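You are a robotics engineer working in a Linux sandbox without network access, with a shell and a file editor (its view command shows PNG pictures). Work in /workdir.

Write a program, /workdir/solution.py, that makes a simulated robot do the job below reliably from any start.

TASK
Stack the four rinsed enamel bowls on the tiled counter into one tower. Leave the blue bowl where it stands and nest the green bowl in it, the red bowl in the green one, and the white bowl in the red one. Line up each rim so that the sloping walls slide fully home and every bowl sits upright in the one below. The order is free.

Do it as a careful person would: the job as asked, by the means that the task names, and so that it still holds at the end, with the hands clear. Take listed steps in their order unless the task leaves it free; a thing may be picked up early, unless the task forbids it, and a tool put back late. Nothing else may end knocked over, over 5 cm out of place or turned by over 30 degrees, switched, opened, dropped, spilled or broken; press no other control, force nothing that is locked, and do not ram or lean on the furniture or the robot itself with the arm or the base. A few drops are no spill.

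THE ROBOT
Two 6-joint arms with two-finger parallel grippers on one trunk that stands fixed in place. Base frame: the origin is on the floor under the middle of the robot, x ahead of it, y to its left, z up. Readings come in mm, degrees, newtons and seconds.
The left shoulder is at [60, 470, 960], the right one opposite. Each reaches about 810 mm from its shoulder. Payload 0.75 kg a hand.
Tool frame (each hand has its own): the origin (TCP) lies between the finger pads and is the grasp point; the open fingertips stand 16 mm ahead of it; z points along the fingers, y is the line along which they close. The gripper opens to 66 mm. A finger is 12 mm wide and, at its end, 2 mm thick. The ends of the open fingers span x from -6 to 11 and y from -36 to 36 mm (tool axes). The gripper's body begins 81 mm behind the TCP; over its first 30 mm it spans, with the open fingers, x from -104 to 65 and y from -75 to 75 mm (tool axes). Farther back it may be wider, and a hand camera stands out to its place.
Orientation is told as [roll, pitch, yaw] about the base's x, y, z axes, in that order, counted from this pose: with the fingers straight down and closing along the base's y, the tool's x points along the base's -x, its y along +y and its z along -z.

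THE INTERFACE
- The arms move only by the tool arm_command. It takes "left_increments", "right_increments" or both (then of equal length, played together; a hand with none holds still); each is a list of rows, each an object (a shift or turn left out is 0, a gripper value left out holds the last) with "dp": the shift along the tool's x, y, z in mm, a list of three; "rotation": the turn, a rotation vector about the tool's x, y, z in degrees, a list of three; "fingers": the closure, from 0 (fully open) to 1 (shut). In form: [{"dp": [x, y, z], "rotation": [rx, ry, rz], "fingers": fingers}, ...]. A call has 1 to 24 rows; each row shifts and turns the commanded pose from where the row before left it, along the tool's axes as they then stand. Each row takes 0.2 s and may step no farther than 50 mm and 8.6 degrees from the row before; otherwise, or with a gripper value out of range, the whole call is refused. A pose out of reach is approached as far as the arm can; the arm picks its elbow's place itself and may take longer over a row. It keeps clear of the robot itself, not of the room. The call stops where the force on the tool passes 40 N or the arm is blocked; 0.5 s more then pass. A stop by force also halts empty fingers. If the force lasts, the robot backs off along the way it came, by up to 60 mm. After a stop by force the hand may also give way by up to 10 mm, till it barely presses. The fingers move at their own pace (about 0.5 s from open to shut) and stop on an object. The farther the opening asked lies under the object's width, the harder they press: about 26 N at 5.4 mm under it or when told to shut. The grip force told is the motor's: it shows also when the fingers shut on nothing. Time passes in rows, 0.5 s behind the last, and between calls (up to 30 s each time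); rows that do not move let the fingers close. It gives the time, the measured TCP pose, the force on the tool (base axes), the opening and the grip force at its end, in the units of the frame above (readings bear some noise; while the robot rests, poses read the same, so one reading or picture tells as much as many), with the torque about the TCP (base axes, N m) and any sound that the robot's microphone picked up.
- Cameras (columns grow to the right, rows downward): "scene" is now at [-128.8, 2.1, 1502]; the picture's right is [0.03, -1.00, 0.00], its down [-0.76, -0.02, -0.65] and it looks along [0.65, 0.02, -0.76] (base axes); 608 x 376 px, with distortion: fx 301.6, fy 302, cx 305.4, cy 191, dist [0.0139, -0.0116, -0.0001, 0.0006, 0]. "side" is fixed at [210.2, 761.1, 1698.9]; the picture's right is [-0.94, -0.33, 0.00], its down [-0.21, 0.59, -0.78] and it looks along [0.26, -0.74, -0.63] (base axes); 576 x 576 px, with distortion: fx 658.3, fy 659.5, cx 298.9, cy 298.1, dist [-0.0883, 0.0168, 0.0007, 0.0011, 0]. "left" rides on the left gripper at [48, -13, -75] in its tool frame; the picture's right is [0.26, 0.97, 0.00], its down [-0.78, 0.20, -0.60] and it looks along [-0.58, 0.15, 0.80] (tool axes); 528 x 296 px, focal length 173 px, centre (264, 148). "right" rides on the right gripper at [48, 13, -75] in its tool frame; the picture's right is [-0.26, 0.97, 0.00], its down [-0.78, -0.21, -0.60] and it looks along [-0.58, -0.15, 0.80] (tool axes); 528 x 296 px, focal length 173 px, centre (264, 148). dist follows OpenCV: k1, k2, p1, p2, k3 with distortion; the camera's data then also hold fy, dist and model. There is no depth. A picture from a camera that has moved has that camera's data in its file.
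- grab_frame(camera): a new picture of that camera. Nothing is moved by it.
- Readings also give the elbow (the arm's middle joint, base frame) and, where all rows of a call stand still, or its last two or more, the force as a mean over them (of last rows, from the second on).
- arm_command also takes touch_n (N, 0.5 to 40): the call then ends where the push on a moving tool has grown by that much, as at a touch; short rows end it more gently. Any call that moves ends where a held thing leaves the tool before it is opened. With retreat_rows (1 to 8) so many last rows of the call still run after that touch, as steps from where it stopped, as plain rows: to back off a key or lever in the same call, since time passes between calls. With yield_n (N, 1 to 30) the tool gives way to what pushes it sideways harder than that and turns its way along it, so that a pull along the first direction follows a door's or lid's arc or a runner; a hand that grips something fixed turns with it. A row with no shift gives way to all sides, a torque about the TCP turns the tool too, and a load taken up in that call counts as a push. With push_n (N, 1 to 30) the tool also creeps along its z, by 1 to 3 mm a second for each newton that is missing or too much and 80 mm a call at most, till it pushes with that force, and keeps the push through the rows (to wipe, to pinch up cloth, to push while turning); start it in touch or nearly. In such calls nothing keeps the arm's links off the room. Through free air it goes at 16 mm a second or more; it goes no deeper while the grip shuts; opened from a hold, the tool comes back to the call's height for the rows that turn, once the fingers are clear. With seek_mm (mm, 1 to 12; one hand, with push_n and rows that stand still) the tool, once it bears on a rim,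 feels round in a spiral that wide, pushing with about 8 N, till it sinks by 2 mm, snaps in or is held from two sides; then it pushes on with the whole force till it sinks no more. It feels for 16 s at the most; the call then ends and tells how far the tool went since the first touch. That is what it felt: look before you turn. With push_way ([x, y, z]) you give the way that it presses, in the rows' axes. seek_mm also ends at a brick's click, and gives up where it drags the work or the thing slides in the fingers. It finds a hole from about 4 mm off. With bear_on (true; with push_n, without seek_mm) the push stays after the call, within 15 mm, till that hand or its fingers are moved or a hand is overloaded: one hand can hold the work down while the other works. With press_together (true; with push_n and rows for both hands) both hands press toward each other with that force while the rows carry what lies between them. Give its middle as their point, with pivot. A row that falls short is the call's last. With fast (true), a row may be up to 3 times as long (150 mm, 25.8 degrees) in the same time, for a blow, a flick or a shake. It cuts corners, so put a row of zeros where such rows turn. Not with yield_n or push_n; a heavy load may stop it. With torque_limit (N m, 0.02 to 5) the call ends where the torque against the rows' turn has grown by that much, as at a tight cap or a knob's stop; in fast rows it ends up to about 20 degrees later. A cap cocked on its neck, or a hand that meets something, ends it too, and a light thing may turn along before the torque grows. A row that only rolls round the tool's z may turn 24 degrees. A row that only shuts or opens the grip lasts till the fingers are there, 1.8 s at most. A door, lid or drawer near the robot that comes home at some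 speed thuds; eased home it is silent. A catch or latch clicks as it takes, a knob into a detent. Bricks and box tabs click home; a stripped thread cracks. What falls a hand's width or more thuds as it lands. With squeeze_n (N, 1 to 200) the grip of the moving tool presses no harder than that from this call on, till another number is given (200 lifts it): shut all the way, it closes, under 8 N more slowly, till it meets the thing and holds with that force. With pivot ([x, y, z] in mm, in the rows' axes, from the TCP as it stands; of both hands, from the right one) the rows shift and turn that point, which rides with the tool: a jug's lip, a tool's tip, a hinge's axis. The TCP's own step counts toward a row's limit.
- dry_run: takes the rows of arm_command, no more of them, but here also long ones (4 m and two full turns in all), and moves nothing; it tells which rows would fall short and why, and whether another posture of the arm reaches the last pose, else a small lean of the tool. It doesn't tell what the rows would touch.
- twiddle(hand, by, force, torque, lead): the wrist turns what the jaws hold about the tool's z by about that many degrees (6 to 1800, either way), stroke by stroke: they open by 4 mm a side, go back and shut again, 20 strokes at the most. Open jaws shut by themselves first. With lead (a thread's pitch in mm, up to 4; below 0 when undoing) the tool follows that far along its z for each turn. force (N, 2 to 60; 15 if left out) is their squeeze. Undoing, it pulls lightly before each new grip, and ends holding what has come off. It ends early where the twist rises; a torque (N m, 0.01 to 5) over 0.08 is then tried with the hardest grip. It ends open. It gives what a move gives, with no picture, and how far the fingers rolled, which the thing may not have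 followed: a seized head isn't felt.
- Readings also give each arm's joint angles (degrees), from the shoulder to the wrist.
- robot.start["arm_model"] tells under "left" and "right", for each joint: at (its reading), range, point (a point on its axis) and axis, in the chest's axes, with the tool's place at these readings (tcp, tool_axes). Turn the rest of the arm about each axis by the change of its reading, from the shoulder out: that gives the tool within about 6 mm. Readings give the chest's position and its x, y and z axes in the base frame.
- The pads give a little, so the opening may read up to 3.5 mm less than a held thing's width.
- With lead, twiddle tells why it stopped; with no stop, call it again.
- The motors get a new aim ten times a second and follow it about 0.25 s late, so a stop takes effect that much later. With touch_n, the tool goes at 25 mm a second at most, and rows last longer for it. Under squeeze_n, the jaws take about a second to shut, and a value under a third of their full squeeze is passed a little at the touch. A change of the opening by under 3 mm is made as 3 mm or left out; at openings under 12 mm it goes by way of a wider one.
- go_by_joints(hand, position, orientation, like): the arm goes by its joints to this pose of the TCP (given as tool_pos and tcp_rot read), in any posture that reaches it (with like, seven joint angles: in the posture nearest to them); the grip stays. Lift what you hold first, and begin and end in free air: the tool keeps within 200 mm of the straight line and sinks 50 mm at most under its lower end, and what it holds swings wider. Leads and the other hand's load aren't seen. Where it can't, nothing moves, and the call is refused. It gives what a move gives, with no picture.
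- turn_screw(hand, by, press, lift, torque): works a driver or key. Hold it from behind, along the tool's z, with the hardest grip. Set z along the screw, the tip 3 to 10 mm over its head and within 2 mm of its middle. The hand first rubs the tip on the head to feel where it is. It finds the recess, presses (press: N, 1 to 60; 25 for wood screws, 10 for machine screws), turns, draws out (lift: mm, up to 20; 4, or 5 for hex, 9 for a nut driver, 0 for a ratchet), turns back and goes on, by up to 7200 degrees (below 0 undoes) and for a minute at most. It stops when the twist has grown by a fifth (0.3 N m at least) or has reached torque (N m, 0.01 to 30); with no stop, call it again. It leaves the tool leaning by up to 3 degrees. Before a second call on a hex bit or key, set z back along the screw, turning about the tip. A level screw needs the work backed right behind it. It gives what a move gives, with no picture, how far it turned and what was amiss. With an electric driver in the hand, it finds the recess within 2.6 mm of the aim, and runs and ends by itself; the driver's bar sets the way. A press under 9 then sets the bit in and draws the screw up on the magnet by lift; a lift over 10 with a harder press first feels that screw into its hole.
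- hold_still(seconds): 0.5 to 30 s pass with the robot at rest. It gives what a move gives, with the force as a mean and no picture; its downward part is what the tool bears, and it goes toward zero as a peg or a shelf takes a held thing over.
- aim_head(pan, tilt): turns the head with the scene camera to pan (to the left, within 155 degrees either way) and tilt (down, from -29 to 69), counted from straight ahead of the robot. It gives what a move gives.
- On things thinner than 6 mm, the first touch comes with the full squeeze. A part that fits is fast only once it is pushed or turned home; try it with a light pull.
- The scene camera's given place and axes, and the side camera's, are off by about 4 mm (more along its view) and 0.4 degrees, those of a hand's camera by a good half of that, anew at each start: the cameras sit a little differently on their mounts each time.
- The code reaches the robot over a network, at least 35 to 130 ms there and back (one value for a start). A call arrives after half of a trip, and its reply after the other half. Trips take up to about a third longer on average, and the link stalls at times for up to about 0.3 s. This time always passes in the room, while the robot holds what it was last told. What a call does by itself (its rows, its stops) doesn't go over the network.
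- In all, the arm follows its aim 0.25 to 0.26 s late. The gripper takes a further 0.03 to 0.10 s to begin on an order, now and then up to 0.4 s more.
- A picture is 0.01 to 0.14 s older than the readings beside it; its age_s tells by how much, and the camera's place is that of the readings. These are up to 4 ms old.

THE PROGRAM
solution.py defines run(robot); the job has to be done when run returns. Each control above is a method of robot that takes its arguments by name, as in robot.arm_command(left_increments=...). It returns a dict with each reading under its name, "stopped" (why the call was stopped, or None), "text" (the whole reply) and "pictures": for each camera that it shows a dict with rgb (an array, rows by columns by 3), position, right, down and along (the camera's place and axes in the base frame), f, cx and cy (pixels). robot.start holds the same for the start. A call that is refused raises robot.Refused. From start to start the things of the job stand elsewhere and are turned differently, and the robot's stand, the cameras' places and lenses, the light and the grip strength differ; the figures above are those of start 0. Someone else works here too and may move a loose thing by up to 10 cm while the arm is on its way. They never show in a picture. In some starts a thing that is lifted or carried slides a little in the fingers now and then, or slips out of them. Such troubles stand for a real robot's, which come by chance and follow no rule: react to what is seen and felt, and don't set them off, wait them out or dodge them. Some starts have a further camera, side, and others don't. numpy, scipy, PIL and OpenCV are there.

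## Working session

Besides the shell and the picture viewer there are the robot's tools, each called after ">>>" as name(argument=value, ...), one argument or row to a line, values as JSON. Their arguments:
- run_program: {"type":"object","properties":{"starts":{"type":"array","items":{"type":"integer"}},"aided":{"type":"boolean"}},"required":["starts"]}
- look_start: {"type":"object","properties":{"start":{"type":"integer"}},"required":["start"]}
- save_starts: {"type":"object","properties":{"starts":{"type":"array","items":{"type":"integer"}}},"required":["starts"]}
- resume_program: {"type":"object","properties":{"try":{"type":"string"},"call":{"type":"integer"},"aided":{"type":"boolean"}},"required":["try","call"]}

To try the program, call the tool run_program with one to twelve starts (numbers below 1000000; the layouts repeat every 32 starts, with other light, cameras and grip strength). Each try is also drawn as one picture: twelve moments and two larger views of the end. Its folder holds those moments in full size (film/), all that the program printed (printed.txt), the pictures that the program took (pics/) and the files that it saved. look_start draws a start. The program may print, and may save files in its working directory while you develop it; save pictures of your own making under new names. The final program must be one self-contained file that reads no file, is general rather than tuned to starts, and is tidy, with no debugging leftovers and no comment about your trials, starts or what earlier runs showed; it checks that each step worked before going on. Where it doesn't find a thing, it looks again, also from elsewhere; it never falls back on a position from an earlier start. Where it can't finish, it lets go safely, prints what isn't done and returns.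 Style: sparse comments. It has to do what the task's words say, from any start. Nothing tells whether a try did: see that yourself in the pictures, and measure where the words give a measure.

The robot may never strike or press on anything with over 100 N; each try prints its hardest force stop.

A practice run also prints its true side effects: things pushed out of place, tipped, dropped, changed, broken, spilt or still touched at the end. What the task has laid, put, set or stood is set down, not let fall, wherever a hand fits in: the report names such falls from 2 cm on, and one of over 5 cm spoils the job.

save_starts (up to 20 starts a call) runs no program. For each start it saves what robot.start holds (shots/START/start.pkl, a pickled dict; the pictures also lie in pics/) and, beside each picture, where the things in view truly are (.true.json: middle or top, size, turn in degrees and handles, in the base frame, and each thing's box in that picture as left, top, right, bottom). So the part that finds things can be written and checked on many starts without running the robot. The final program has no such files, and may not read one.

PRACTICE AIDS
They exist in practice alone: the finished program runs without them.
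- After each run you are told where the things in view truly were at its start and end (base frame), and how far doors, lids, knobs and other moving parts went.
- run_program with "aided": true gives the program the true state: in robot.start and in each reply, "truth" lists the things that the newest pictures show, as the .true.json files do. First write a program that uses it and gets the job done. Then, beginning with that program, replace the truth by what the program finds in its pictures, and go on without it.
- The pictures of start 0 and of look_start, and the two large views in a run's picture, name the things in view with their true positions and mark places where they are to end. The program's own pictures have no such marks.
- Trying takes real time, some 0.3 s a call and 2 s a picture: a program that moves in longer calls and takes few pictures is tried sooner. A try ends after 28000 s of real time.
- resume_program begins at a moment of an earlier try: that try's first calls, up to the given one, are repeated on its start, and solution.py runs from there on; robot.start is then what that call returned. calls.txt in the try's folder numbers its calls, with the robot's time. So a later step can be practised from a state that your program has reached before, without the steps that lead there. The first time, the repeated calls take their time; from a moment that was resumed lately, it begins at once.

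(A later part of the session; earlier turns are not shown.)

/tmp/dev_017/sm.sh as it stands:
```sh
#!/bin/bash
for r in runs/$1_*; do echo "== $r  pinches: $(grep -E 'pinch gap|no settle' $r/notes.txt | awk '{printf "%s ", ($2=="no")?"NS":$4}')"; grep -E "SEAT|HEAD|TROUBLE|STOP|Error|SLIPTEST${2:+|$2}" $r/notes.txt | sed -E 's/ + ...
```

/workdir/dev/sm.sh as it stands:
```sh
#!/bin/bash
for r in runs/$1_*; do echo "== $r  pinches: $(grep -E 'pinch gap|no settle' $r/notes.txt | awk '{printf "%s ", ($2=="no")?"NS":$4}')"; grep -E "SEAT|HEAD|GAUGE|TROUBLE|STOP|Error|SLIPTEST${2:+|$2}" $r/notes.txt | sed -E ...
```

>>> run_program(
  starts=[9,12,6,20,21,23,3,14],
  aided=true,
)

```text
start 9: the program ran to its end; ended at 168 s after 129 calls; force stops 0; side effects: none; picture: runs/018_start9/film.png
truly, at the start (base frame, mm): enamel bowl middle [454.0, -244.0, 951.0], turned 52.0 degrees; enamel bowl top [560.0, -40.0, 924.0], turned -80.0 degrees; enamel bowl middle [461.0, 225.0, 951.0], turned 59.0 degrees; enamel bowl top [453.0, -246.0, 924.0], turned 52.0 degrees; enamel bowl middle [512.0, -478.0, 951.0], turned -25.0 degrees; enamel bowl top [460.0, 223.0, 924.0], turned 59.0 degrees; enamel bowl middle [560.0, -42.0, 951.0], turned -80.0 degrees; stove oven dial middle [340.0, 657.0, 833.0], turned to 0.0 degrees (shut 0.0, open 260.0); left hot plate heat dial middle [689.0, -160.0, 959.0], turned to 210.0 degrees (shut 210.0, open 0.0)
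truly, at the end (base frame, mm): enamel bowl middle [559.0, -37.0, 966.0], turned 88.0 degrees; enamel bowl top [559.0, -39.0, 924.0], turned -72.0 degrees; enamel bowl middle [561.0, -39.0, 981.0], turned 8.0 degrees; enamel bowl top [559.0, -39.0, 939.0], turned 88.0 degrees; enamel bowl middle [561.0, -37.0, 996.0], turned 48.0 degrees; enamel bowl top [559.0, -39.0, 954.0], turned 8.0 degrees; pink dish cloth middle [337.0, -734.0, 921.0], its own corners [[233.0, -636.0, 921.0], [237.0, -833.0, 921.0], [436.0, -829.0, 921.0], [431.0, -632.0, 921.0]], 100% lying open; stove oven dial middle [340.0, 657.0, 833.0], turned to 0.0 degrees (shut 0.0, open 260.0); stove front right knob middle [341.0, 814.0, 833.0], turned to 0.0 degrees (shut 0.0, open 160.0)
truly, parts that move: stove oven dial turns from 0 (shut) to 260 (open) degrees: 0 at the start, 0 to 0 on the way, 0 at the end; left hot plate heat dial turns from 210 (shut) to 0 (open) degrees: 210 at the start, 210 to 210 on the way, 210 at the end; stove front right knob turns from 0 (shut) to 160 (open) degrees: 0 at the start, 0 to 0 on the way, 0 at the end; right hot plate heat dial turns from 210 (shut) to 0 (open) degrees: 210 at the start, 210 to 210 on the way, 210 at the end; blender speed dial turns from 0 (shut) to 110 (open) degrees: 0 at the start, 0 to 0 on the way, 0 at the end; dish cabinet right drawer slides from 0 (shut) to 312 (open) mm: 0 at the start, 0 to 0 on the way, 0 at the end; dish cabinet left drawer slides from 0 (shut) to 312 (open) mm: 0 at the start, 0 to 0 on the way, 0 at the end
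All four bowls are nested.

start 12: the program ran to its end; ended at 159 s after 117 calls; force stops 0; side effects: none; picture: runs/018_start12/film.png
truly, at the start (base frame, mm): enamel bowl middle [569.0, -189.0, 951.0], turned -85.0 degrees; enamel bowl top [560.0, 7.0, 924.0], turned -126.0 degrees; enamel bowl middle [620.0, 299.0, 951.0], turned -2.0 degrees; enamel bowl top [569.0, -187.0, 924.0], turned -85.0 degrees; enamel bowl middle [605.0, -444.0, 951.0], turned -41.0 degrees; enamel bowl top [618.0, 299.0, 924.0], turned -2.0 degrees; enamel bowl middle [559.0, 5.0, 951.0], turned -126.0 degrees
truly, at the end (base frame, mm): enamel bowl middle [562.0, 7.0, 966.0], turned -50.0 degrees; enamel bowl top [561.0, 9.0, 924.0], turned -130.0 degrees; enamel bowl middle [563.0, 9.0, 981.0], turned -10.0 degrees; enamel bowl top [561.0, 9.0, 939.0], turned -50.0 degrees; enamel bowl middle [563.0, 9.0, 997.0], turned 30.0 degrees; enamel bowl top [561.0, 9.0, 954.0], turned -10.0 degrees; pink dish cloth middle [437.0, -734.0, 921.0], its own corners [[333.0, -636.0, 921.0], [337.0, -833.0, 921.0], [536.0, -829.0, 921.0], [531.0, -632.0, 921.0]], 100% lying open; stove oven dial middle [440.0, 657.0, 833.0], turned to 0.0 degrees (shut 0.0, open 260.0); stove front right knob middle [441.0, 814.0, 833.0], turned to 0.0 degrees (shut 0.0, open 160.0)
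truly, parts that move: stove oven dial turns from 0 (shut) to 260 (open) degrees: 0 at the start, 0 to 0 on the way, 0 at the end; stove front right knob turns from 0 (shut) to 160 (open) degrees: 0 at the start, 0 to 0 on the way, 0 at the end; left hot plate heat dial turns from 210 (shut) to 0 (open) degrees: 210 at the start, 210 to 210 on the way, 210 at the end; blender speed dial turns from 0 (shut) to 110 (open) degrees: 0 at the start, 0 to 0 on the way, 0 at the end; right hot plate heat dial turns from 210 (shut) to 0 (open) degrees: 210 at the start, 210 to 210 on the way, 210 at the end; dish cabinet right drawer slides from 0 (shut) to 312 (open) mm: 0 at the start, 0 to 0 on the way, 0 at the end; dish cabinet left drawer slides from 0 (shut) to 312 (open) mm: 0 at the start, 0 to 0 on the way, 0 at the end
All four bowls are nested.

start 6: the program ran to its end; ended at 500 s after 422 calls; force stops 0; side effects: none; picture: runs/018_start6/film.png
truly, at the start (base frame, mm): enamel bowl middle [663.0, -192.0, 951.0], turned 27.0 degrees; enamel bowl top [635.0, 29.0, 924.0], turned -172.0 degrees; enamel bowl middle [556.0, 216.0, 951.0], turned 10.0 degrees; enamel bowl top [661.0, -193.0, 924.0], turned 27.0 degrees; enamel bowl middle [575.0, -403.0, 951.0], turned 176.0 degrees; enamel bowl top [554.0, 216.0, 924.0], turned 10.0 degrees; pink dish cloth middle [437.0, -734.0, 921.0], its own corners [[333.0, -636.0, 921.0], [337.0, -833.0, 921.0], [536.0, -829.0, 921.0], [531.0, -632.0, 921.0]], 100% lying open; stove oven dial middle [440.0, 657.0, 833.0], turned to 0.0 degrees (shut 0.0, open 260.0)
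truly, at the end (base frame, mm): enamel bowl middle [627.0, 29.0, 966.0], turned 23.0 degrees; enamel bowl top [625.0, 28.0, 924.0], turned -177.0 degrees; enamel bowl middle [625.0, 25.0, 982.0], turned -97.0 degrees; enamel bowl top [625.0, 28.0, 939.0], turned 23.0 degrees; enamel bowl middle [622.0, 28.0, 997.0], turned -177.0 degrees; enamel bowl top [626.0, 27.0, 955.0], turned -97.0 degrees; pink dish cloth middle [437.0, -734.0, 921.0], its own corners [[333.0, -636.0, 921.0], [337.0, -833.0, 921.0], [536.0, -829.0, 921.0], [531.0, -632.0, 921.0]], 100% lying open; stove oven dial middle [440.0, 657.0, 833.0], turned to 0.0 degrees (shut 0.0, open 260.0); stove front right knob middle [441.0, 814.0, 833.0], turned to 0.0 degrees (shut 0.0, open 160.0)
truly, parts that move: stove oven dial turns from 0 (shut) to 260 (open) degrees: 0 at the start, 0 to 0 on the way, 0 at the end; stove front right knob turns from 0 (shut) to 160 (open) degrees: 0 at the start, 0 to 0 on the way, 0 at the end; left hot plate heat dial turns from 210 (shut) to 0 (open) degrees: 210 at the start, 210 to 210 on the way, 210 at the end; right hot plate heat dial turns from 210 (shut) to 0 (open) degrees: 210 at the start, 210 to 210 on the way, 210 at the end; dish cabinet right drawer slides from 0 (shut) to 312 (open) mm: 0 at the start, 0 to 0 on the way, 0 at the end; blender speed dial turns from 0 (shut) to 110 (open) degrees: 0 at the start, 0 to 0 on the way, 0 at the end; dish cabinet left drawer slides from 0 (shut) to 312 (open) mm: 0 at the start, 0 to 0 on the way, 0 at the end
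Setback: no firm grip on the green bowl.
Setback: no firm grip on the red bowl.
Setback: no firm grip on the red bowl.
All four bowls are nested.

start 20: the program ran to its end; ended at 170 s after 120 calls; force stops 0; side effects: none; picture: runs/018_start20/film.png
truly, at the start (base frame, mm): enamel bowl middle [507.0, -316.0, 951.0], turned -6.0 degrees; enamel bowl top [522.0, 40.0, 924.0], turned -103.0 degrees; enamel bowl middle [460.0, 291.0, 951.0], turned -127.0 degrees; enamel bowl top [505.0, -316.0, 924.0], turned -6.0 degrees; enamel bowl middle [513.0, -516.0, 951.0], turned -2.0 degrees; enamel bowl top [461.0, 293.0, 924.0], turned -127.0 degrees; stove oven dial middle [290.0, 657.0, 833.0], turned to 0.0 degrees (shut 0.0, open 260.0); enamel bowl middle [521.0, 38.0, 951.0], turned -103.0 degrees; left hot plate heat dial middle [639.0, -160.0, 959.0], turned to 210.0 degrees (shut 210.0, open 0.0); right hot plate heat dial middle [638.0, -380.0, 959.0], turned to 210.0 degrees (shut 210.0, open 0.0)
truly, at the end (base frame, mm): enamel bowl middle [534.0, 41.0, 966.0], turned 15.0 degrees; enamel bowl top [532.0, 41.0, 924.0], turned -105.0 degrees; enamel bowl middle [530.0, 39.0, 981.0], turned -145.0 degrees; enamel bowl top [532.0, 41.0, 939.0], turned 15.0 degrees; enamel bowl middle [534.0, 42.0, 996.0], turned 55.0 degrees; enamel bowl top [532.0, 41.0, 954.0], turned -145.0 degrees; pink dish cloth middle [287.0, -734.0, 921.0], its own corners [[183.0, -636.0, 921.0], [187.0, -833.0, 921.0], [386.0, -829.0, 921.0], [381.0, -632.0, 921.0]], 100% lying open; stove oven dial middle [290.0, 657.0, 833.0], turned to 0.0 degrees (shut 0.0, open 260.0); stove front right knob middle [291.0, 814.0, 833.0], turned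 to 0.0 degrees (shut 0.0, open 160.0); right hot plate heat dial middle [638.0, -380.0, 959.0], turned to 210.0 degrees (shut 210.0, open 0.0)
truly, parts that move: stove oven dial turns from 0 (shut) to 260 (open) degrees: 0 at the start, 0 to 0 on the way, 0 at the end; left hot plate heat dial turns from 210 (shut) to 0 (open) degrees: 210 at the start, 210 to 210 on the way, 210 at the end; right hot plate heat dial turns from 210 (shut) to 0 (open) degrees: 210 at the start, 210 to 210 on the way, 210 at the end; stove front right knob turns from 0 (shut) to 160 (open) degrees: 0 at the start, 0 to 0 on the way, 0 at the end; blender speed dial turns from 0 (shut) to 110 (open) degrees: 0 at the start, 0 to 0 on the way, 0 at the end; dish cabinet right drawer slides from 0 (shut) to 312 (open) mm: 0 at the start, 0 to 0 on the way, 0 at the end; dish cabinet left drawer slides from 0 (shut) to 312 (open) mm: 0 at the start, 0 to 0 on the way, 0 at the end
All four bowls are nested.

start 21: the program ran to its end; ended at 223 s after 174 calls; force stops 0; side effects: none; picture: runs/018_start21/film.png
truly, at the start (base frame, mm): enamel bowl middle [415.0, -186.0, 951.0], turned -10.0 degrees; enamel bowl top [512.0, 40.0, 924.0], turned 110.0 degrees; enamel bowl middle [405.0, 255.0, 951.0], turned -22.0 degrees; enamel bowl top [413.0, -186.0, 924.0], turned -10.0 degrees; enamel bowl middle [491.0, -493.0, 951.0], turned -149.0 degrees; enamel bowl top [403.0, 256.0, 924.0], turned -22.0 degrees; stove oven dial middle [290.0, 658.0, 833.0], turned to 0.0 degrees (shut 0.0, open 260.0); enamel bowl middle [511.0, 42.0, 951.0], turned 110.0 degrees; left hot plate heat dial middle [639.0, -160.0, 959.0], turned to 210.0 degrees (shut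 210.0, open 0.0); right hot plate heat dial middle [639.0, -380.0, 959.0], turned to 210.0 degrees (shut 210.0, open 0.0)
truly, at the end (base frame, mm): enamel bowl middle [509.0, 44.0, 966.0], turned 17.0 degrees; enamel bowl top [507.0, 44.0, 924.0], turned 97.0 degrees; enamel bowl middle [508.0, 42.0, 982.0], turned -63.0 degrees; enamel bowl top [507.0, 44.0, 939.0], turned 17.0 degrees; enamel bowl middle [507.0, 42.0, 998.0], turned -103.0 degrees; enamel bowl top [508.0, 45.0, 956.0], turned -63.0 degrees; pink dish cloth middle [287.0, -734.0, 921.0], its own corners [[183.0, -636.0, 921.0], [187.0, -833.0, 921.0], [386.0, -829.0, 921.0], [381.0, -632.0, 921.0]], 100% lying open; stove oven dial middle [290.0, 658.0, 833.0], turned to 0.0 degrees (shut 0.0, open 260.0); stove front right knob middle [290.0, 814.0, 833.0], turned to 0.0 degrees (shut 0.0, open 160.0); right hot plate heat dial middle [639.0, -380.0, 959.0], turned to 210.0 degrees (shut 210.0, open 0.0)
truly, parts that move: stove oven dial turns from 0 (shut) to 260 (open) degrees: 0 at the start, 0 to 0 on the way, 0 at the end; left hot plate heat dial turns from 210 (shut) to 0 (open) degrees: 210 at the start, 210 to 210 on the way, 210 at the end; right hot plate heat dial turns from 210 (shut) to 0 (open) degrees: 210 at the start, 210 to 210 on the way, 210 at the end; stove front right knob turns from 0 (shut) to 160 (open) degrees: 0 at the start, 0 to 0 on the way, 0 at the end; blender speed dial turns from 0 (shut) to 110 (open) degrees: 0 at the start, 0 to 0 on the way, 0 at the end; dish cabinet right drawer slides from 0 (shut) to 312 (open) mm: 0 at the start, 0 to 0 on the way, 0 at the end; dish cabinet left drawer slides from 0 (shut) to 312 (open) mm: 0 at the start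, 0 to 0 on the way, 0 at the end
Setback: the green bowl slid in the fingers.
Setback: the red bowl slid in the fingers.
Setback: stopped in row 1 (left hand): the held thing left the tool; the commanded pose is now the measured one.
All four bowls are nested.

start 23: the program ran to its end; ended at 163 s after 120 calls; force stops 0; side effects: none; picture: runs/018_start23/film.png
truly, at the start (base frame, mm): enamel bowl middle [601.0, -206.0, 951.0], turned 78.0 degrees; enamel bowl top [577.0, 17.0, 924.0], turned -37.0 degrees; enamel bowl middle [566.0, 233.0, 951.0], turned 120.0 degrees; enamel bowl top [601.0, -208.0, 924.0], turned 78.0 degrees; enamel bowl middle [504.0, -478.0, 951.0], turned -172.0 degrees; enamel bowl top [567.0, 231.0, 924.0], turned 120.0 degrees; pink dish cloth middle [387.0, -784.0, 921.0], its own corners [[283.0, -686.0, 921.0], [287.0, -883.0, 921.0], [486.0, -879.0, 921.0], [481.0, -682.0, 921.0]], 100% lying open; enamel bowl middle [579.0, 16.0, 951.0], turned -37.0 degrees
truly, at the end (base frame, mm): enamel bowl middle [574.0, 21.0, 966.0], turned 91.0 degrees; enamel bowl top [574.0, 19.0, 924.0], turned -29.0 degrees; enamel bowl middle [576.0, 20.0, 981.0], turned 51.0 degrees; enamel bowl top [574.0, 19.0, 939.0], turned 91.0 degrees; enamel bowl middle [574.0, 16.0, 997.0], turned -109.0 degrees; enamel bowl top [574.0, 19.0, 954.0], turned 51.0 degrees; stove oven dial middle [390.0, 607.0, 833.0], turned to 0.0 degrees (shut 0.0, open 260.0); pink dish cloth middle [387.0, -784.0, 921.0], its own corners [[283.0, -686.0, 921.0], [287.0, -883.0, 921.0], [486.0, -879.0, 921.0], [481.0, -682.0, 921.0]], 100% lying open; stove front right knob middle [390.0, 764.0, 833.0], turned to 0.0 degrees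 (shut 0.0, open 160.0)
truly, parts that move: stove oven dial turns from 0 (shut) to 260 (open) degrees: 0 at the start, 0 to 0 on the way, 0 at the end; stove front right knob turns from 0 (shut) to 160 (open) degrees: 0 at the start, 0 to 0 on the way, 0 at the end; left hot plate heat dial turns from 210 (shut) to 0 (open) degrees: 210 at the start, 210 to 210 on the way, 210 at the end; blender speed dial turns from 0 (shut) to 110 (open) degrees: 0 at the start, 0 to 0 on the way, 0 at the end; dish cabinet left drawer slides from 0 (shut) to 312 (open) mm: 0 at the start, 0 to 0 on the way, 0 at the end; right hot plate heat dial turns from 210 (shut) to 0 (open) degrees: 210 at the start, 210 to 210 on the way, 210 at the end; dish cabinet right drawer slides from 0 (shut) to 312 (open) mm: 0 at the start, 0 to 0 on the way, 0 at the end
All four bowls are nested.

start 3: the program ran to its end; ended at 191 s after 150 calls; force stops 0; side effects: none; picture: runs/018_start3/film.png
truly, at the start (base frame, mm): enamel bowl middle [449.0, -212.0, 951.0], turned 80.0 degrees; enamel bowl top [560.0, 1.0, 924.0], turned -83.0 degrees; enamel bowl middle [520.0, 289.0, 951.0], turned -95.0 degrees; enamel bowl top [449.0, -214.0, 924.0], turned 80.0 degrees; enamel bowl middle [459.0, -448.0, 951.0], turned -107.0 degrees; enamel bowl top [520.0, 291.0, 924.0], turned -95.0 degrees; stove oven dial middle [340.0, 658.0, 833.0], turned to 0.0 degrees (shut 0.0, open 260.0); enamel bowl middle [560.0, -1.0, 951.0], turned -83.0 degrees
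truly, at the end (base frame, mm): enamel bowl middle [554.0, 8.0, 966.0], turned 110.0 degrees; enamel bowl top [554.0, 6.0, 924.0], turned -90.0 degrees; enamel bowl middle [553.0, 4.0, 981.0], turned -130.0 degrees; enamel bowl top [554.0, 6.0, 939.0], turned 110.0 degrees; enamel bowl middle [556.0, 4.0, 997.0], turned -50.0 degrees; enamel bowl top [554.0, 6.0, 955.0], turned -130.0 degrees; pink dish cloth middle [337.0, -734.0, 921.0], its own corners [[233.0, -636.0, 921.0], [237.0, -833.0, 921.0], [436.0, -829.0, 921.0], [431.0, -632.0, 921.0]], 100% lying open; stove oven dial middle [340.0, 658.0, 833.0], turned to 0.0 degrees (shut 0.0, open 260.0)
truly, parts that move: stove oven dial turns from 0 (shut) to 260 (open) degrees: 0 at the start, 0 to 0 on the way, 0 at the end; stove front right knob turns from 0 (shut) to 160 (open) degrees: 0 at the start, 0 to 0 on the way, 0 at the end; left hot plate heat dial turns from 210 (shut) to 0 (open) degrees: 210 at the start, 210 to 210 on the way, 210 at the end; blender speed dial turns from 0 (shut) to 110 (open) degrees: 0 at the start, 0 to 0 on the way, 0 at the end; right hot plate heat dial turns from 210 (shut) to 0 (open) degrees: 210 at the start, 210 to 210 on the way, 210 at the end; dish cabinet right drawer slides from 0 (shut) to 312 (open) mm: 0 at the start, 0 to 0 on the way, 0 at the end; dish cabinet left drawer slides from 0 (shut) to 312 (open) mm: 0 at the start, 0 to 0 on the way, 0 at the end
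All four bowls are nested.

start 14: the program ran to its end; ended at 149 s after 105 calls; force stops 0; side effects: none; picture: runs/018_start14/film.png
truly, at the start (base frame, mm): enamel bowl middle [450.0, -223.0, 951.0], turned -88.0 degrees; enamel bowl top [469.0, 73.0, 924.0], turned 102.0 degrees; enamel bowl middle [525.0, 270.0, 951.0], turned -82.0 degrees; enamel bowl top [450.0, -221.0, 924.0], turned -88.0 degrees; enamel bowl middle [394.0, -406.0, 951.0], turned 85.0 degrees; enamel bowl top [525.0, 272.0, 924.0], turned -82.0 degrees; enamel bowl middle [469.0, 75.0, 951.0], turned 102.0 degrees; blender speed dial middle [662.0, 150.0, 975.0], turned to 0.0 degrees (shut 0.0, open 110.0); left hot plate heat dial middle [639.0, -160.0, 959.0], turned to 210.0 degrees (shut 210.0, open 0.0)
truly, at the end (base frame, mm): enamel bowl middle [467.0, 70.0, 966.0], turned -60.0 degrees; enamel bowl top [466.0, 72.0, 924.0], turned 100.0 degrees; enamel bowl middle [465.0, 70.0, 981.0], turned -100.0 degrees; enamel bowl top [466.0, 72.0, 939.0], turned -60.0 degrees; enamel bowl middle [464.0, 74.0, 996.0], turned 140.0 degrees; enamel bowl top [466.0, 72.0, 954.0], turned -100.0 degrees; pink dish cloth middle [287.0, -734.0, 921.0], its own corners [[183.0, -636.0, 921.0], [187.0, -833.0, 921.0], [386.0, -829.0, 921.0], [381.0, -632.0, 921.0]], 100% lying open; stove oven dial middle [290.0, 658.0, 833.0], turned to 0.0 degrees (shut 0.0, open 260.0); stove front right knob middle [290.0, 814.0, 833.0], turned to 0.0 degrees (shut 0.0, open 160.0); right hot plate heat dial middle [639.0, -380.0, 959.0], turned to 210.0 degrees (shut 210.0, open 0.0)
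truly, parts that move: blender speed dial turns from 0 (shut) to 110 (open) degrees: 0 at the start, 0 to 0 on the way, 0 at the end; left hot plate heat dial turns from 210 (shut) to 0 (open) degrees: 210 at the start, 210 to 210 on the way, 210 at the end; right hot plate heat dial turns from 210 (shut) to 0 (open) degrees: 210 at the start, 210 to 210 on the way, 210 at the end; stove oven dial turns from 0 (shut) to 260 (open) degrees: 0 at the start, 0 to 0 on the way, 0 at the end; stove front right knob turns from 0 (shut) to 160 (open) degrees: 0 at the start, 0 to 0 on the way, 0 at the end; dish cabinet left drawer slides from 0 (shut) to 312 (open) mm: 0 at the start, 0 to 0 on the way, 0 at the end; dish cabinet right drawer slides from 0 (shut) to 312 (open) mm: 0 at the start, 0 to 0 on the way, 0 at the end
All four bowls are nested.
```

```bash
cd /workdir && dev/sm.sh 018 'PLAN|RESEAT'
```

```text
== runs/018_start12  pinches: 3.0 4.0 3.3 
 9.1 PLAN green right lean 46 dist 681 relay None 
 31.8 SEAT green az 91 [0.4 -0.1 13.3] tilt 3.4 [0.2 -3.4] give [-1.1 -2.4]  TRUE (561,6,981 t0 y39) (561,6,1008 t2 y10)
 40.3 SEAT green az 111 [0.1 0.2 1.9] tilt 0.4 [-0.4 -0.2] give [-0.1 -1.2]  TRUE (558,8,981 t0 y31) (559,8,997 t1 y31)
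 52.8 GAUGE green 13 rise 1.0 tilt 1.0 [-0.8 -0.6] TRUE (558,8,981 t0 y31) (559,8,996 t1 y31)
 57.9 PLAN red left lean 46 dist 675 relay None 
 83.5 SEAT red az -89 [3. -0.9 7.2] tilt 1.5 [-0.5 1.4] give [-1.1 1.7]  TRUE (564,8,981 t1 y32) (565,8,997 t2 y32) (564,6,1015 t5 y32)
 95.8 GAUGE red 26 rise 2.2 tilt 1.0 [0.7 0.7] TRUE (564,7,981 t0 y32) (565,7,996 t1 y32) (565,6,1013 t2 y32)
100.8 PLAN white right lean 49 dist 692 relay None 
129.6 SEAT white az 111 [0.3 1.8 -2.2] tilt 5.9 [-2.3 -5.5] give [-0.2 -1.4]  TRUE (561,12,981 t0 y28) (562,12,996 t0 y28) (562,11,1012 t0 y28) (562,13,1029 t3 y28)
136.3 SEAT white az 111 [-0.9 -0.9 -3.1] tilt 3.8 [-1.1 -3.6] give [0. -1.3]  TRUE (560,9,981 t0 y29) (561,9,996 t0 y29) (561,8,1011 t0 y29) (561,9,1027 t1 y29)
142.9 SEAT white az 111 [-0.6 0. -3.2] tilt 2.7 [-1.1 -2.5] give [-0.1 -1.2]  TRUE (561,9,981 t0 y30) (562,9,996 t0 y30) (561,9,1011 t0 y30) (562,9,1027 t1 y30)
155.3 GAUGE white 41 rise -0.4 tilt 2.0 [-1. -1.7] TRUE (561,9,981 t0 y30) (561,9,996 t0 y30) (561,9,1011 t0 y30) (561,8,1027 t2 y30)
== runs/018_start14  pinches: 3.4 3.4 3.8 
 9.2 PLAN green right lean 46 dist 680 relay None 
 37.0 SEAT green az 98 [3.4 1.5 3.3] tilt 2.0 [-1.2 -1.6] give [-1. -1.6]  TRUE (469,75,981 t1 y20) (470,75,997 t1 y20)
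 50.2 GAUGE green 12 rise 0.7 tilt 2.1 [-0.3 -2.1] TRUE (469,75,981 t0 y20) (470,75,996 t0 y20)
 55.8 PLAN red left lean 35 dist 569 relay None 
 82.8 SEAT red az -101 [0.2 -1.3 4.5] tilt 1.1 [-0.6 0.9] give [-1. 1.6]  TRUE (463,76,981 t0 y18) (463,76,996 t0 y18) (463,76,1011 t1 y19)
 94.9 GAUGE red 25 rise 1.8 tilt 0.7 [0.7 0.1] TRUE (463,77,981 t0 y19) (463,76,996 t0 y19) (463,76,1011 t0 y19)
 99.6 PLAN white right lean 48 dist 683 relay None 
130.7 SEAT white az 99 [4.1 -0.2 1.2] tilt 1.2 [-0.6 -1. ] give [-0.8 -0.9]  TRUE (465,73,981 t0 y20) (466,73,996 t0 y20) (465,72,1011 t0 y20) (466,73,1026 t1 y20)
144.2 GAUGE white 38 rise 0.5 tilt 2.6 [0.7 -2.5] TRUE (465,73,981 t0 y20) (466,72,996 t0 y20) (465,72,1011 t0 y20) (466,73,1026 t0 y20)
== runs/018_start20  pinches: 3.9 5.3 4.8 3.0 3.0 
 9.2 PLAN green right lean 46 dist 683 relay None 
 37.6 SEAT green az 94 [2. 0.8 3.1] tilt 1.1 [0.2 -1.1] give [-0.9 -1.1]  TRUE (522,41,981 t1 y14) (522,40,996 t1 y14)
 50.6 GAUGE green 12 rise 1.0 tilt 1.6 [-0.1 -1.6] TRUE (522,41,981 t0 y14) (522,40,996 t0 y14)
 55.9 PLAN red left lean 40 dist 638 relay None 
102.3 SEAT red az -105 [3.6 -0.5 6.6] tilt 1.2 [0.8 0.9] give [-1.6 0.9]  TRUE (530,39,981 t1 y14) (530,39,997 t1 y14) (530,38,1014 t4 y14)
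115.3 GAUGE red 29 rise 3.2 tilt 1.2 [0.4 1.2] TRUE (530,39,981 t0 y14) (530,39,996 t0 y14) (530,38,1013 t2 y14)
120.4 PLAN white right lean 49 dist 694 relay None 
151.9 SEAT white az 96 [3.5 0.4 0.7] tilt 1.3 [-0.5 -1.2] give [-0.9 -1.1]  TRUE (533,40,981 t0 y16) (533,40,996 t0 y16) (533,40,1011 t0 y16) (533,40,1026 t0 y16)
165.5 GAUGE white 42 rise -0.1 tilt 1.7 [-0.4 -1.7] TRUE (533,40,981 t0 y15) (532,40,996 t0 y15) (532,40,1011 t0 y15) (533,40,1026 t0 y15)
== runs/018_start21  pinches: 4.6 6.7 3.0 3.0 6.7 3.8 3.2 3.8 
 9.1 PLAN green right lean 46 dist 685 relay None 
 41.1 TROUBLE the green bowl slid in the fingers
 54.5 PLAN green right lean 46 dist 685 relay None 
 79.8 SEAT green az 94 [1.5 1.3 2. ] tilt 0.9 [-0.2 -0.8] give [-0.8 -1.3]  TRUE (511,41,981 t0 y17) (511,40,996 t0 y17)
 93.1 GAUGE green 21 rise 0.1 tilt 1.8 [-0.2 -1.8] TRUE (511,41,981 t0 y17) (511,40,996 t0 y17)
 98.3 PLAN red left lean 38 dist 629 relay None 
123.9 TROUBLE the red bowl slid in the fingers
125.2 STOP [397.2 263.2 1086.5] 0.0 25.8 [1.6, 0.7, 1.1]
125.2 TROUBLE stopped in row 1 (left hand): the held thing left the tool; the commanded pose is now the measured one
131.9 PLAN red left lean 38 dist 629 relay None 
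158.1 SEAT red az -105 [1.3 1.4 5.4] tilt 2.8 [-2.7 -0.8] give [-1.6 1.1]  TRUE (507,45,981 t1 y16) (507,45,997 t1 y16) (508,46,1014 t2 y17)
170.2 GAUGE red 44 rise 1.7 tilt 2.3 [-1. -2.1] TRUE (507,45,981 t0 y16) (507,45,996 t0 y16) (508,46,1013 t2 y16)
175.3 PLAN white right lean 50 dist 695 relay None 
204.9 SEAT white az 95 [1.9 -1.3 4.1] tilt 1.4 [-0.6 -1.2] give [-0.3 -1.4]  TRUE (506,44,982 t2 y17) (507,43,997 t2 y17) (507,43,1013 t4 y17) (506,43,1029 t5 y17)
218.8 GAUGE white 57 rise 1.1 tilt 1.2 [-0.8 -0.8] TRUE (506,44,981 t0 y17) (507,43,996 t0 y17) (507,44,1012 t2 y17) (507,44,1028 t3 y17)
== runs/018_start23  pinches: 4.0 7.4 4.0 7.8 4.0 
 9.1 PLAN green right lean 51 dist 714 relay None 
 34.6 SEAT green az 90 [0.9 1.1 2.5] tilt 2.8 [-1.3 -2.5] give [-1.5 -0.9]  TRUE (577,20,982 t2 y12) (578,21,998 t3 y12)
 47.5 GAUGE green 12 rise 0.2 tilt 2.1 [-0.6 -2.1] TRUE (574,18,981 t0 y13) (574,19,996 t1 y13)
 52.9 PLAN red left lean 48 dist 691 relay None 
 88.3 SEAT red az -109 [2.4 1.6 4.8] tilt 1.3 [-1.2 0.4] give [-1. 1.2]  TRUE (575,22,983 t3 y15) (575,23,998 t3 y15) (578,25,1017 t3 y16)
101.2 GAUGE red 27 rise 1.1 tilt 0.7 [0.6 -0.3] TRUE (574,20,981 t0 y13) (573,21,996 t0 y13) (574,20,1011 t0 y13)
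106.5 PLAN white right lean 54 dist 721 relay None 
146.1 SEAT white az 90 [1.6 -0.8 0.1] tilt 1.4 [-1.4 -0.2] give [-1.3 -1. ]  TRUE (574,19,981 t0 y11) (574,19,996 t0 y11) (574,18,1011 t1 y11) (574,18,1027 t2 y11)
159.0 GAUGE white 42 rise 1.6 tilt 1.4 [-1.3 -0.7] TRUE (574,18,981 t0 y11) (574,19,996 t0 y11) (575,18,1011 t0 y11) (575,18,1027 t1 y11)
== runs/018_start3  pinches: 3.2 5.8 6.4 7.0 5.1 7.0 3.2 3.2 
 9.0 PLAN green right lean 47 dist 687 relay None 
 33.8 SEAT green az 89 [4.5 -1. 15.9] tilt 3.2 [0.3 -3.2] give [-1.8 -2.1]  TRUE (561,1,981 t0 y0) (561,3,1010 t2 y13)
 42.6 SEAT green az 109 [-1.6 -0.4 3.4] tilt 1.0 [0.9 -0.5] give [-0.4 -1.2]  TRUE (556,0,981 t0 y34) (556,1,996 t0 y34)
 54.9 GAUGE green 14 rise 0.4 tilt 2.0 [-0.2 -1.9] TRUE (556,0,981 t0 y34) (556,1,996 t0 y34)
 60.1 PLAN red left lean 47 dist 682 relay None 
129.2 SEAT red az -91 [4.4 1.8 4. ] tilt 0.6 [-0. -0.6] give [-1.4 0.5]  TRUE (555,4,981 t0 y28) (556,5,996 t0 y28) (555,6,1012 t1 y28)
141.2 GAUGE red 37 rise 2.0 tilt 0.7 [0.7 -0. ] TRUE (555,5,981 t0 y27) (555,5,996 t0 y27) (556,6,1011 t1 y27)
146.1 PLAN white right lean 49 dist 691 relay None 
174.8 SEAT white az 107 [-1.1 1.6 5.2] tilt 1.0 [0.8 -0.6] give [-0.5 -1.3]  TRUE (554,6,981 t0 y30) (554,6,996 t0 y30) (554,6,1011 t1 y30) (554,6,1028 t2 y30)
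186.8 GAUGE white 50 rise 0.7 tilt 0.7 [-0.2 -0.6] TRUE (554,6,981 t0 y30) (555,6,996 t0 y30) (554,6,1011 t1 y30) (555,6,1027 t1 y30)
== runs/018_start6  pinches: 4.0 7.2 8.4 4.2 10.6 6.4 9.2 8.2 8.0 8.8 6.8 8.4 3.6 4.2 9.0 4.8 9.0 8.4 10.4 8.0 9.2 8.8 8.0 9.0 7.0 9.8 9.0 9.0 6.8 9.6 4.0 3.6 5.8 10.0 4.6 9.0 4.0 
 9.3 PLAN green right lean 43 dist 593 relay [530. -108. 981.] 
 34.4 PLAN green left lean 53 dist 722 relay None 
 93.3 TROUBLE no firm grip on the green bowl
 98.5 PLAN green left lean 52 dist 722 relay None 
164.1 SEAT green az -98 [3.7 1.2 6.1] tilt 1.6 [-1.6 0.3] give [-1.6 0.6]  TRUE (636,28,982 t2 y26) (637,30,999 t1 y26)
177.7 GAUGE green 42 rise 0.4 tilt 1.4 [-1.4 0.3] TRUE (636,28,981 t0 y26) (637,29,997 t2 y27)
182.8 PLAN red left lean 54 dist 728 relay None 
243.7 TROUBLE no firm grip on the red bowl
247.9 PLAN red left lean 54 dist 728 relay None 
309.9 TROUBLE no firm grip on the red bowl
314.1 PLAN red left lean 54 dist 728 relay None 
382.1 SEAT red az -98 [4.3 -1.8 5.7] tilt 0.4 [0.1 -0.4] give [-1.6 0.7]  TRUE (632,28,981 t1 y23) (633,28,997 t2 y23) (632,29,1013 t2 y23)
395.5 GAUGE red 93 rise 4.7 tilt 1.1 [-1. -0.5] TRUE (632,28,981 t0 y23) (633,28,996 t1 y23) (633,28,1013 t3 y23)
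400.6 PLAN white right lean 35 dist 601 relay [530. -96. 981.] 
426.9 PLAN white left lean 55 dist 727 relay None 
484.1 SEAT white az -98 [-0.5 -0.9 0.9] tilt 1.0 [-0.3 0.9] give [-0.7 0.8]  TRUE (624,28,980 t0 y23) (625,28,996 t0 y23) (625,27,1012 t2 y23) (625,28,1029 t4 y24)
496.5 GAUGE white 120 rise 0.5 tilt 2.6 [1.7 1.9] TRUE (624,28,981 t0 y23) (625,28,996 t0 y23) (625,27,1012 t2 y23) (624,28,1027 t1 y23)
== runs/018_start9  pinches: 7.6 3.2 7.6 3.2 5.8 4.0 
 9.1 PLAN green right lean 41 dist 653 relay None 
 43.3 SEAT green az 87 [-0.4 0.1 5.5] tilt 0.6 [0.5 -0.3] give [-1.1 -1.4]  TRUE (557,-40,981 t1 y8) (558,-40,998 t1 y8)
 56.2 GAUGE green 14 rise 2.0 tilt 1.5 [-0.2 -1.5] TRUE (558,-40,981 t0 y7) (558,-39,996 t0 y7)
 61.2 PLAN red left lean 51 dist 709 relay None 
 95.7 SEAT red az -111 [2.7 -1.4 5.7] tilt 0.5 [0.4 -0.2] give [-1.6 0.9]  TRUE (555,-39,981 t0 y9) (555,-38,996 t0 y9) (555,-38,1011 t0 y9)
108.3 GAUGE red 29 rise -0.1 tilt 0.7 [0.3 -0.7] TRUE (555,-39,981 t0 y9) (555,-38,996 t0 y9) (555,-38,1011 t0 y9)
113.4 PLAN white right lean 43 dist 656 relay None 
151.5 SEAT white az 89 [1.4 -3.4 10.2] tilt 1.3 [-1.3 0.1] give [-1.5 -1.3]  TRUE (558,-40,982 t2 y8) (559,-40,998 t2 y8) (559,-41,1013 t3 y8) (560,-43,1030 t2 y8)
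164.2 GAUGE white 44 rise 2.6 tilt 1.0 [-0.3 -0.9] TRUE (559,-39,981 t0 y8) (559,-39,996 t0 y8) (559,-39,1011 t0 y8) (560,-39,1026 t0 y8)
```

```bash
cd /workdir && grep -E "grip |pinch gap|PLAN|look.*(green|red|white)" runs/018_start6/notes.txt | sed -E 's/ +/ /g; s/\[ /[/g' | awk '/grip /{print prev; printf "%s", $0; next} /pinch gap/{print " GAP", $4; next} /PLAN/{print; next} {prev=$0}' | sed -E 's/vs guess \[[^]]*\]//; s/ sup [0-9]+//' | cut -c1-170
```

```text
 9.3 PLAN green right lean 43 dist 593 relay [530. -108. 981.] front 484.0
 15.9 look 2 green  n [0.1 -0.3] tipdepth 7.8 gap 40.0 | vs true [14. -7. -8.5] tilt 0 yaw 27.0
 17.0 grip green az 71 miss [0.7 0.6 -0. ] d 531 J [-31.2 45.1 -114.5] GAP 4.0
 34.4 PLAN green left lean 53 dist 722 relay None front 484.0
 43.5 look 10 green  n [0. 0.8] tipdepth 1.2 gap 40.0 | vs true [-1. -3.9 -3.8] tilt 0 yaw 6.0
 44.7 grip green az -115 miss [-0.7 3.1 -0.9] d 555 J [-29.2 28.9 -129.2] GAP 7.2
 51.7 look 12 green  n [0.2 0.4] tipdepth 1.8 gap 40.2 | vs true [-4.8 -3.4 -6.1] tilt 0 yaw 0.0
 53.5 grip green az -95 miss [1.1 0. -0.1] d 566 J [-48.2 48.9 -99.5] GAP 8.4
 60.3 look 14 green  n [0.5 0.2] tipdepth 4.6 gap 40.4 | vs true [-4.4 -3.3 -6.5] tilt 0 yaw 36.0
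 62.2 grip green az -88 miss [-3.6 1.8 1.1] d 567 J [-51.4 55.7 -91.1] GAP 4.2
 70.3 look 16 green  n [0.3 1.4] tipdepth -0.3 gap 40.2 | vs true [-1.8 -4.4 -6.9] tilt 0 yaw 30.0
 71.4 grip green az -108 miss [0.1 2.6 -0.2] d 548 J [-41.9 33.5 -111.7] GAP 10.6
 78.9 look 18 green  n [0.3 -0.3] tipdepth -1.2 gap 40.0 | vs true [-4.1 -3.5 -5.3] tilt 0 yaw 29.0
 80.1 grip green az -102 miss [1.1 0.7 -0.4] d 549 J [-46.2 39.7 -103.7] GAP 6.4
 87.8 look 20 green  n [-0.1 0.8] tipdepth -1.1 gap 40.2 | vs true [-1.5 -2.8 -2.5] tilt 0 yaw 26.0
 89.0 grip green az -120 miss [-0.1 -0. 0.6] d 546 J [-20.8 25. -140. ] GAP 9.2
 87.8 look 20 green  n [-0.1 0.8] tipdepth -1.1 gap 40.2 | vs true [-1.5 -2.8 -2.5] tilt 0 yaw 26.0
 93.3 TROUBLE no firm grip on the green bowl 98.5 PLAN green left lean 52 dist 722 relay None front 484.0
107.9 look 24 green  n [-0.1 0. ] tipdepth 7.7 gap 40.0 | vs true [-3.3 -2.6 -4.2] tilt 0 yaw 23.0
109.2 grip green az -109 miss [2.4 0.7 -0.7] d 546 J [-38.2 32.6 -116. ] GAP 8.2
116.2 look 26 green  n [0.2 0.2] tipdepth 0.6 gap 40.2 | vs true [-4.8 -3. -6.1] tilt 0 yaw 21.0
117.4 grip green az -90 miss [1.6 0.4 -0.2] d 562 J [-49.9 54.1 -93.5] GAP 8.0
125.2 look 28 green  n [-0.3 0.6] tipdepth 1.0 gap 40.0 | vs true [-1.2 -2.9 -2.1] tilt 0 yaw 19.0
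126.4 grip green az -118 miss [0.7 -0.4 -0.2] d 543 J [-22.9 26. -136.8] GAP 8.8
134.0 look 30 green  n [0.1 0. ] tipdepth 1.2 gap 39.8 | vs true [-3.9 -3.2 -5.3] tilt 0 yaw 19.0
135.1 grip green az -98 miss [0.7 -0.1 -0.1] d 550 J [-47.3 44.4 -100. ] GAP 6.8
141.8 look 32 green  n [0.2 -0. ] tipdepth 1.1 gap 39.6 | vs true [-4.6 -3.4 -6.1] tilt 0 yaw 16.0
142.9 grip green az -94 miss [1.5 -0.9 0.4] d 554 J [-49.1 48.6 -96.2] GAP 8.4
150.4 look 34 green  n [0.1 0.4] tipdepth 4.3 gap 40.4 | vs true [-2.1 -3. -2.7] tilt 0 yaw 13.0
151.5 grip green az -114 miss [0.4 -1.5 -0.1] d 540 J [-32. 28.1 -124.9] GAP 3.6
182.8 PLAN red left lean 54 dist 728 relay None front 484.0
192.4 look 46 red  n [0.6 0.5] tipdepth 7.4 gap 39.6 | vs true [-5.4 -1.5 -8. ] tilt 0 yaw 10.0
193.6 grip red az -73 miss [2.7 1. -0.3] d 393 J [-71.8 36.8 -67.4] GAP 4.2
201.9 look 48 red  n [-0.1 -0.2] tipdepth 4.4 gap 40.2 | vs true [-5.3 -1.1 -11.4] tilt 0 yaw 6.0
203.1 grip red az -54 miss [1.5 -0.1 -1.1] d 427 J [-63.1 58.8 -59.7] GAP 9.0
211.1 look 50 red  n [-0.1 0.1] tipdepth 5.8 gap 40.0 | vs true [-4.7 -1.1 -11.5] tilt 0 yaw 8.0
212.3 grip red az -44 miss [0.3 -2.6 -0.2] d 458 J [-58.6 69.9 -57.2] GAP 4.8
219.7 look 52 red  n [0.7 0.4] tipdepth 7.6 gap 39.8 | vs true [-5.5 -1.2 -9.6] tilt 0 yaw 38.0
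220.8 grip red az -64 miss [1. -0. 0.5] d 411 J [-67.3 48.8 -63.3] GAP 9.0
228.8 look 54 red  n [-0.4 -0.5] tipdepth 5.9 gap 40.0 | vs true [-4.5 -2. -11.9] tilt 0 yaw 35.0
230.0 grip red az -59 miss [1.5 0.5 0.5] d 421 J [-65.3 54.5 -60.7] GAP 8.4
238.2 look 56 red  n [0.1 1.1] tipdepth 1.5 gap 40.4 | vs true [-3.7 -2.7 -10.6] tilt 0 yaw 31.0
239.4 grip red az -79 miss [-0.3 0.6 -0.7] d 385 J [-76.7 31.4 -66.4] GAP 10.4
238.2 look 56 red  n [0.1 1.1] tipdepth 1.5 gap 40.4 | vs true [-3.7 -2.7 -10.6] tilt 0 yaw 31.0
243.7 TROUBLE no firm grip on the red bowl247.9 PLAN red left lean 54 dist 728 relay None front 484.0
257.4 look 60 red  n [-0.3 2.2] tipdepth 5.5 gap 39.6 | vs true [-5.2 -1.6 -6.8] tilt 0 yaw 26.0
258.6 grip red az -69 miss [2.1 -1.3 0.4] d 404 J [-68. 45.6 -67. ] GAP 8.0
266.0 look 62 red  n [0.4 0.3] tipdepth 4.5 gap 39.8 | vs true [-5.3 -1.4 -11. ] tilt 0 yaw 20.0
267.1 grip red az -50 miss [1.5 -0.1 -0.3] d 442 J [-60.3 66. -57.7] GAP 9.2
276.2 look 64 red  n [0.8 0.5] tipdepth 3.8 gap 40.2 | vs true [-6.6 -1.8 -9.2] tilt 0 yaw 16.0
277.4 grip red az -80 miss [1.5 -1. 0.5] d 380 J [-77.1 31.6 -66.1] GAP 8.8
285.2 look 66 red  n [0.3 0.3] tipdepth 8.7 gap 39.8 | vs true [-5. -1.6 -10. ] tilt 0 yaw 14.0
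286.4 grip red az -60 miss [1.1 -1.2 0.5] d 417 J [-64.9 54.8 -61.4] GAP 8.0
294.5 look 68 red  n [0.3 0.5] tipdepth 6.4 gap 40.0 | vs true [-5.1 -1.4 -11.1] tilt 0 yaw 8.0
295.7 grip red az -55 miss [0.4 0. 0.7] d 430 J [-62.3 61.8 -58.9] GAP 9.0
303.9 look 70 red  n [0.1 0.7] tipdepth 4.4 gap 40.0 | vs true [-4.9 -2. -10.6] tilt 0 yaw 5.0
305.1 grip red az -75 miss [0.4 -0. 0.5] d 388 J [-73.1 38.8 -64.8] GAP 7.0
303.9 look 70 red  n [0.1 0.7] tipdepth 4.4 gap 40.0 | vs true [-4.9 -2. -10.6] tilt 0 yaw 5.0
309.9 TROUBLE no firm grip on the red bowl314.1 PLAN red left lean 54 dist 728 relay None front 484.0
323.4 look 74 red  n [-0.7 2.2] tipdepth 5.3 gap 40.0 | vs true [-5.9 -2. -7. ] tilt 0 yaw 39.0
324.6 grip red az -65 miss [2.5 -2.7 -0.8] d 413 J [-65.6 52.9 -64.6] GAP 9.8
331.9 look 76 red  n [-0.2 1.6] tipdepth -0.6 gap 39.8 | vs true [-3.2 -2.9 -11.7] tilt 0 yaw 36.0
333.1 grip red az -84 miss [-1.7 -0.1 1.4] d 375 J [-79.9 29. -64.8] GAP 9.0
340.8 look 78 red  n [1.2 1. ] tipdepth 6.3 gap 40.0 | vs true [-6.5 -1.8 -7.6] tilt 0 yaw 28.0
342.0 grip red az -74 miss [1.9 -1.4 0.1] d 386 J [-71. 41.8 -64.9] GAP 9.0
349.9 look 80 red  n [-0.1 0.2] tipdepth 5.0 gap 40.0 | vs true [-5.8 -1.1 -10.7] tilt 0 yaw 26.0
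351.1 grip red az -55 miss [1.2 -0.5 -0.6] d 427 J [-61.6 64. -57.6] GAP 6.8
358.4 look 82 red  n [-0.2 0.2] tipdepth 5.3 gap 39.6 | vs true [-4.8 -1.6 -12.4] tilt 0 yaw 19.0
359.6 grip red az -49 miss [0.5 -0.4 -0.3] d 442 J [-59.2 70.1 -54.9] GAP 9.6
367.1 look 84 red  n [1. 0.6] tipdepth 9.4 gap 39.6 | vs true [-6.2 -1.4 -8.3] tilt 0 yaw 13.0
368.2 grip red az -69 miss [1.6 -0. 0.7] d 393 J [-68.6 48.2 -61.8] GAP 4.0
400.6 PLAN white right lean 35 dist 601 relay [530. -96. 981.] front 484.0
406.4 look 96 white  n [1.1 -0. ] tipdepth 8.8 gap 40.2 | vs true [10.7 -2.3 -10.9] tilt 0 yaw 16.0
407.5 grip white az 58 miss [-1.6 -1.8 -0.6] d 415 J [-20.6 35.1 -124.9] GAP 3.6
426.9 PLAN white left lean 55 dist 727 relay None front 484.0
436.0 look 104 white  n [0.1 0.2] tipdepth 6.4 gap 39.8 | vs true [-3.2 -1.9 -3.4] tilt 0 yaw 8.0
437.1 grip white az -114 miss [-0.3 -0.2 -0.6] d 542 J [-36.5 24.4 -121.5] GAP 5.8
444.7 look 106 white  n [0.1 0.3] tipdepth -0.2 gap 39.6 | vs true [-3.7 -3.1 -6.8] tilt 0 yaw 2.0
445.8 grip white az -95 miss [1.7 1.1 -1.5] d 552 J [-53.7 45.5 -93. ] GAP 10.0
453.3 look 108 white  n [-0.1 0.1] tipdepth 0.3 gap 39.6 | vs true [-4.4 -2.5 -7.8] tilt 0 yaw 38.0
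454.4 grip white az -87 miss [0. 1.4 -1.1] d 560 J [-54.5 54.7 -88. ] GAP 4.6
461.4 look 110 white  n [0.7 -0.1] tipdepth 5.1 gap 39.6 | vs true [-4.1 -2.3 -5.2] tilt 0 yaw 29.0
462.4 grip white az -107 miss [1.8 1. -0.3] d 530 J [-51.2 30.2 -101.6] GAP 9.0
470.1 look 112 white  n [0.1 0.1] tipdepth -0.2 gap 40.0 | vs true [-4.9 -2.4 -7.1] tilt 0 yaw 25.0
471.2 grip white az -102 miss [1. 0.9 1. ] d 532 J [-53.8 37. -95.2] GAP 4.0
```

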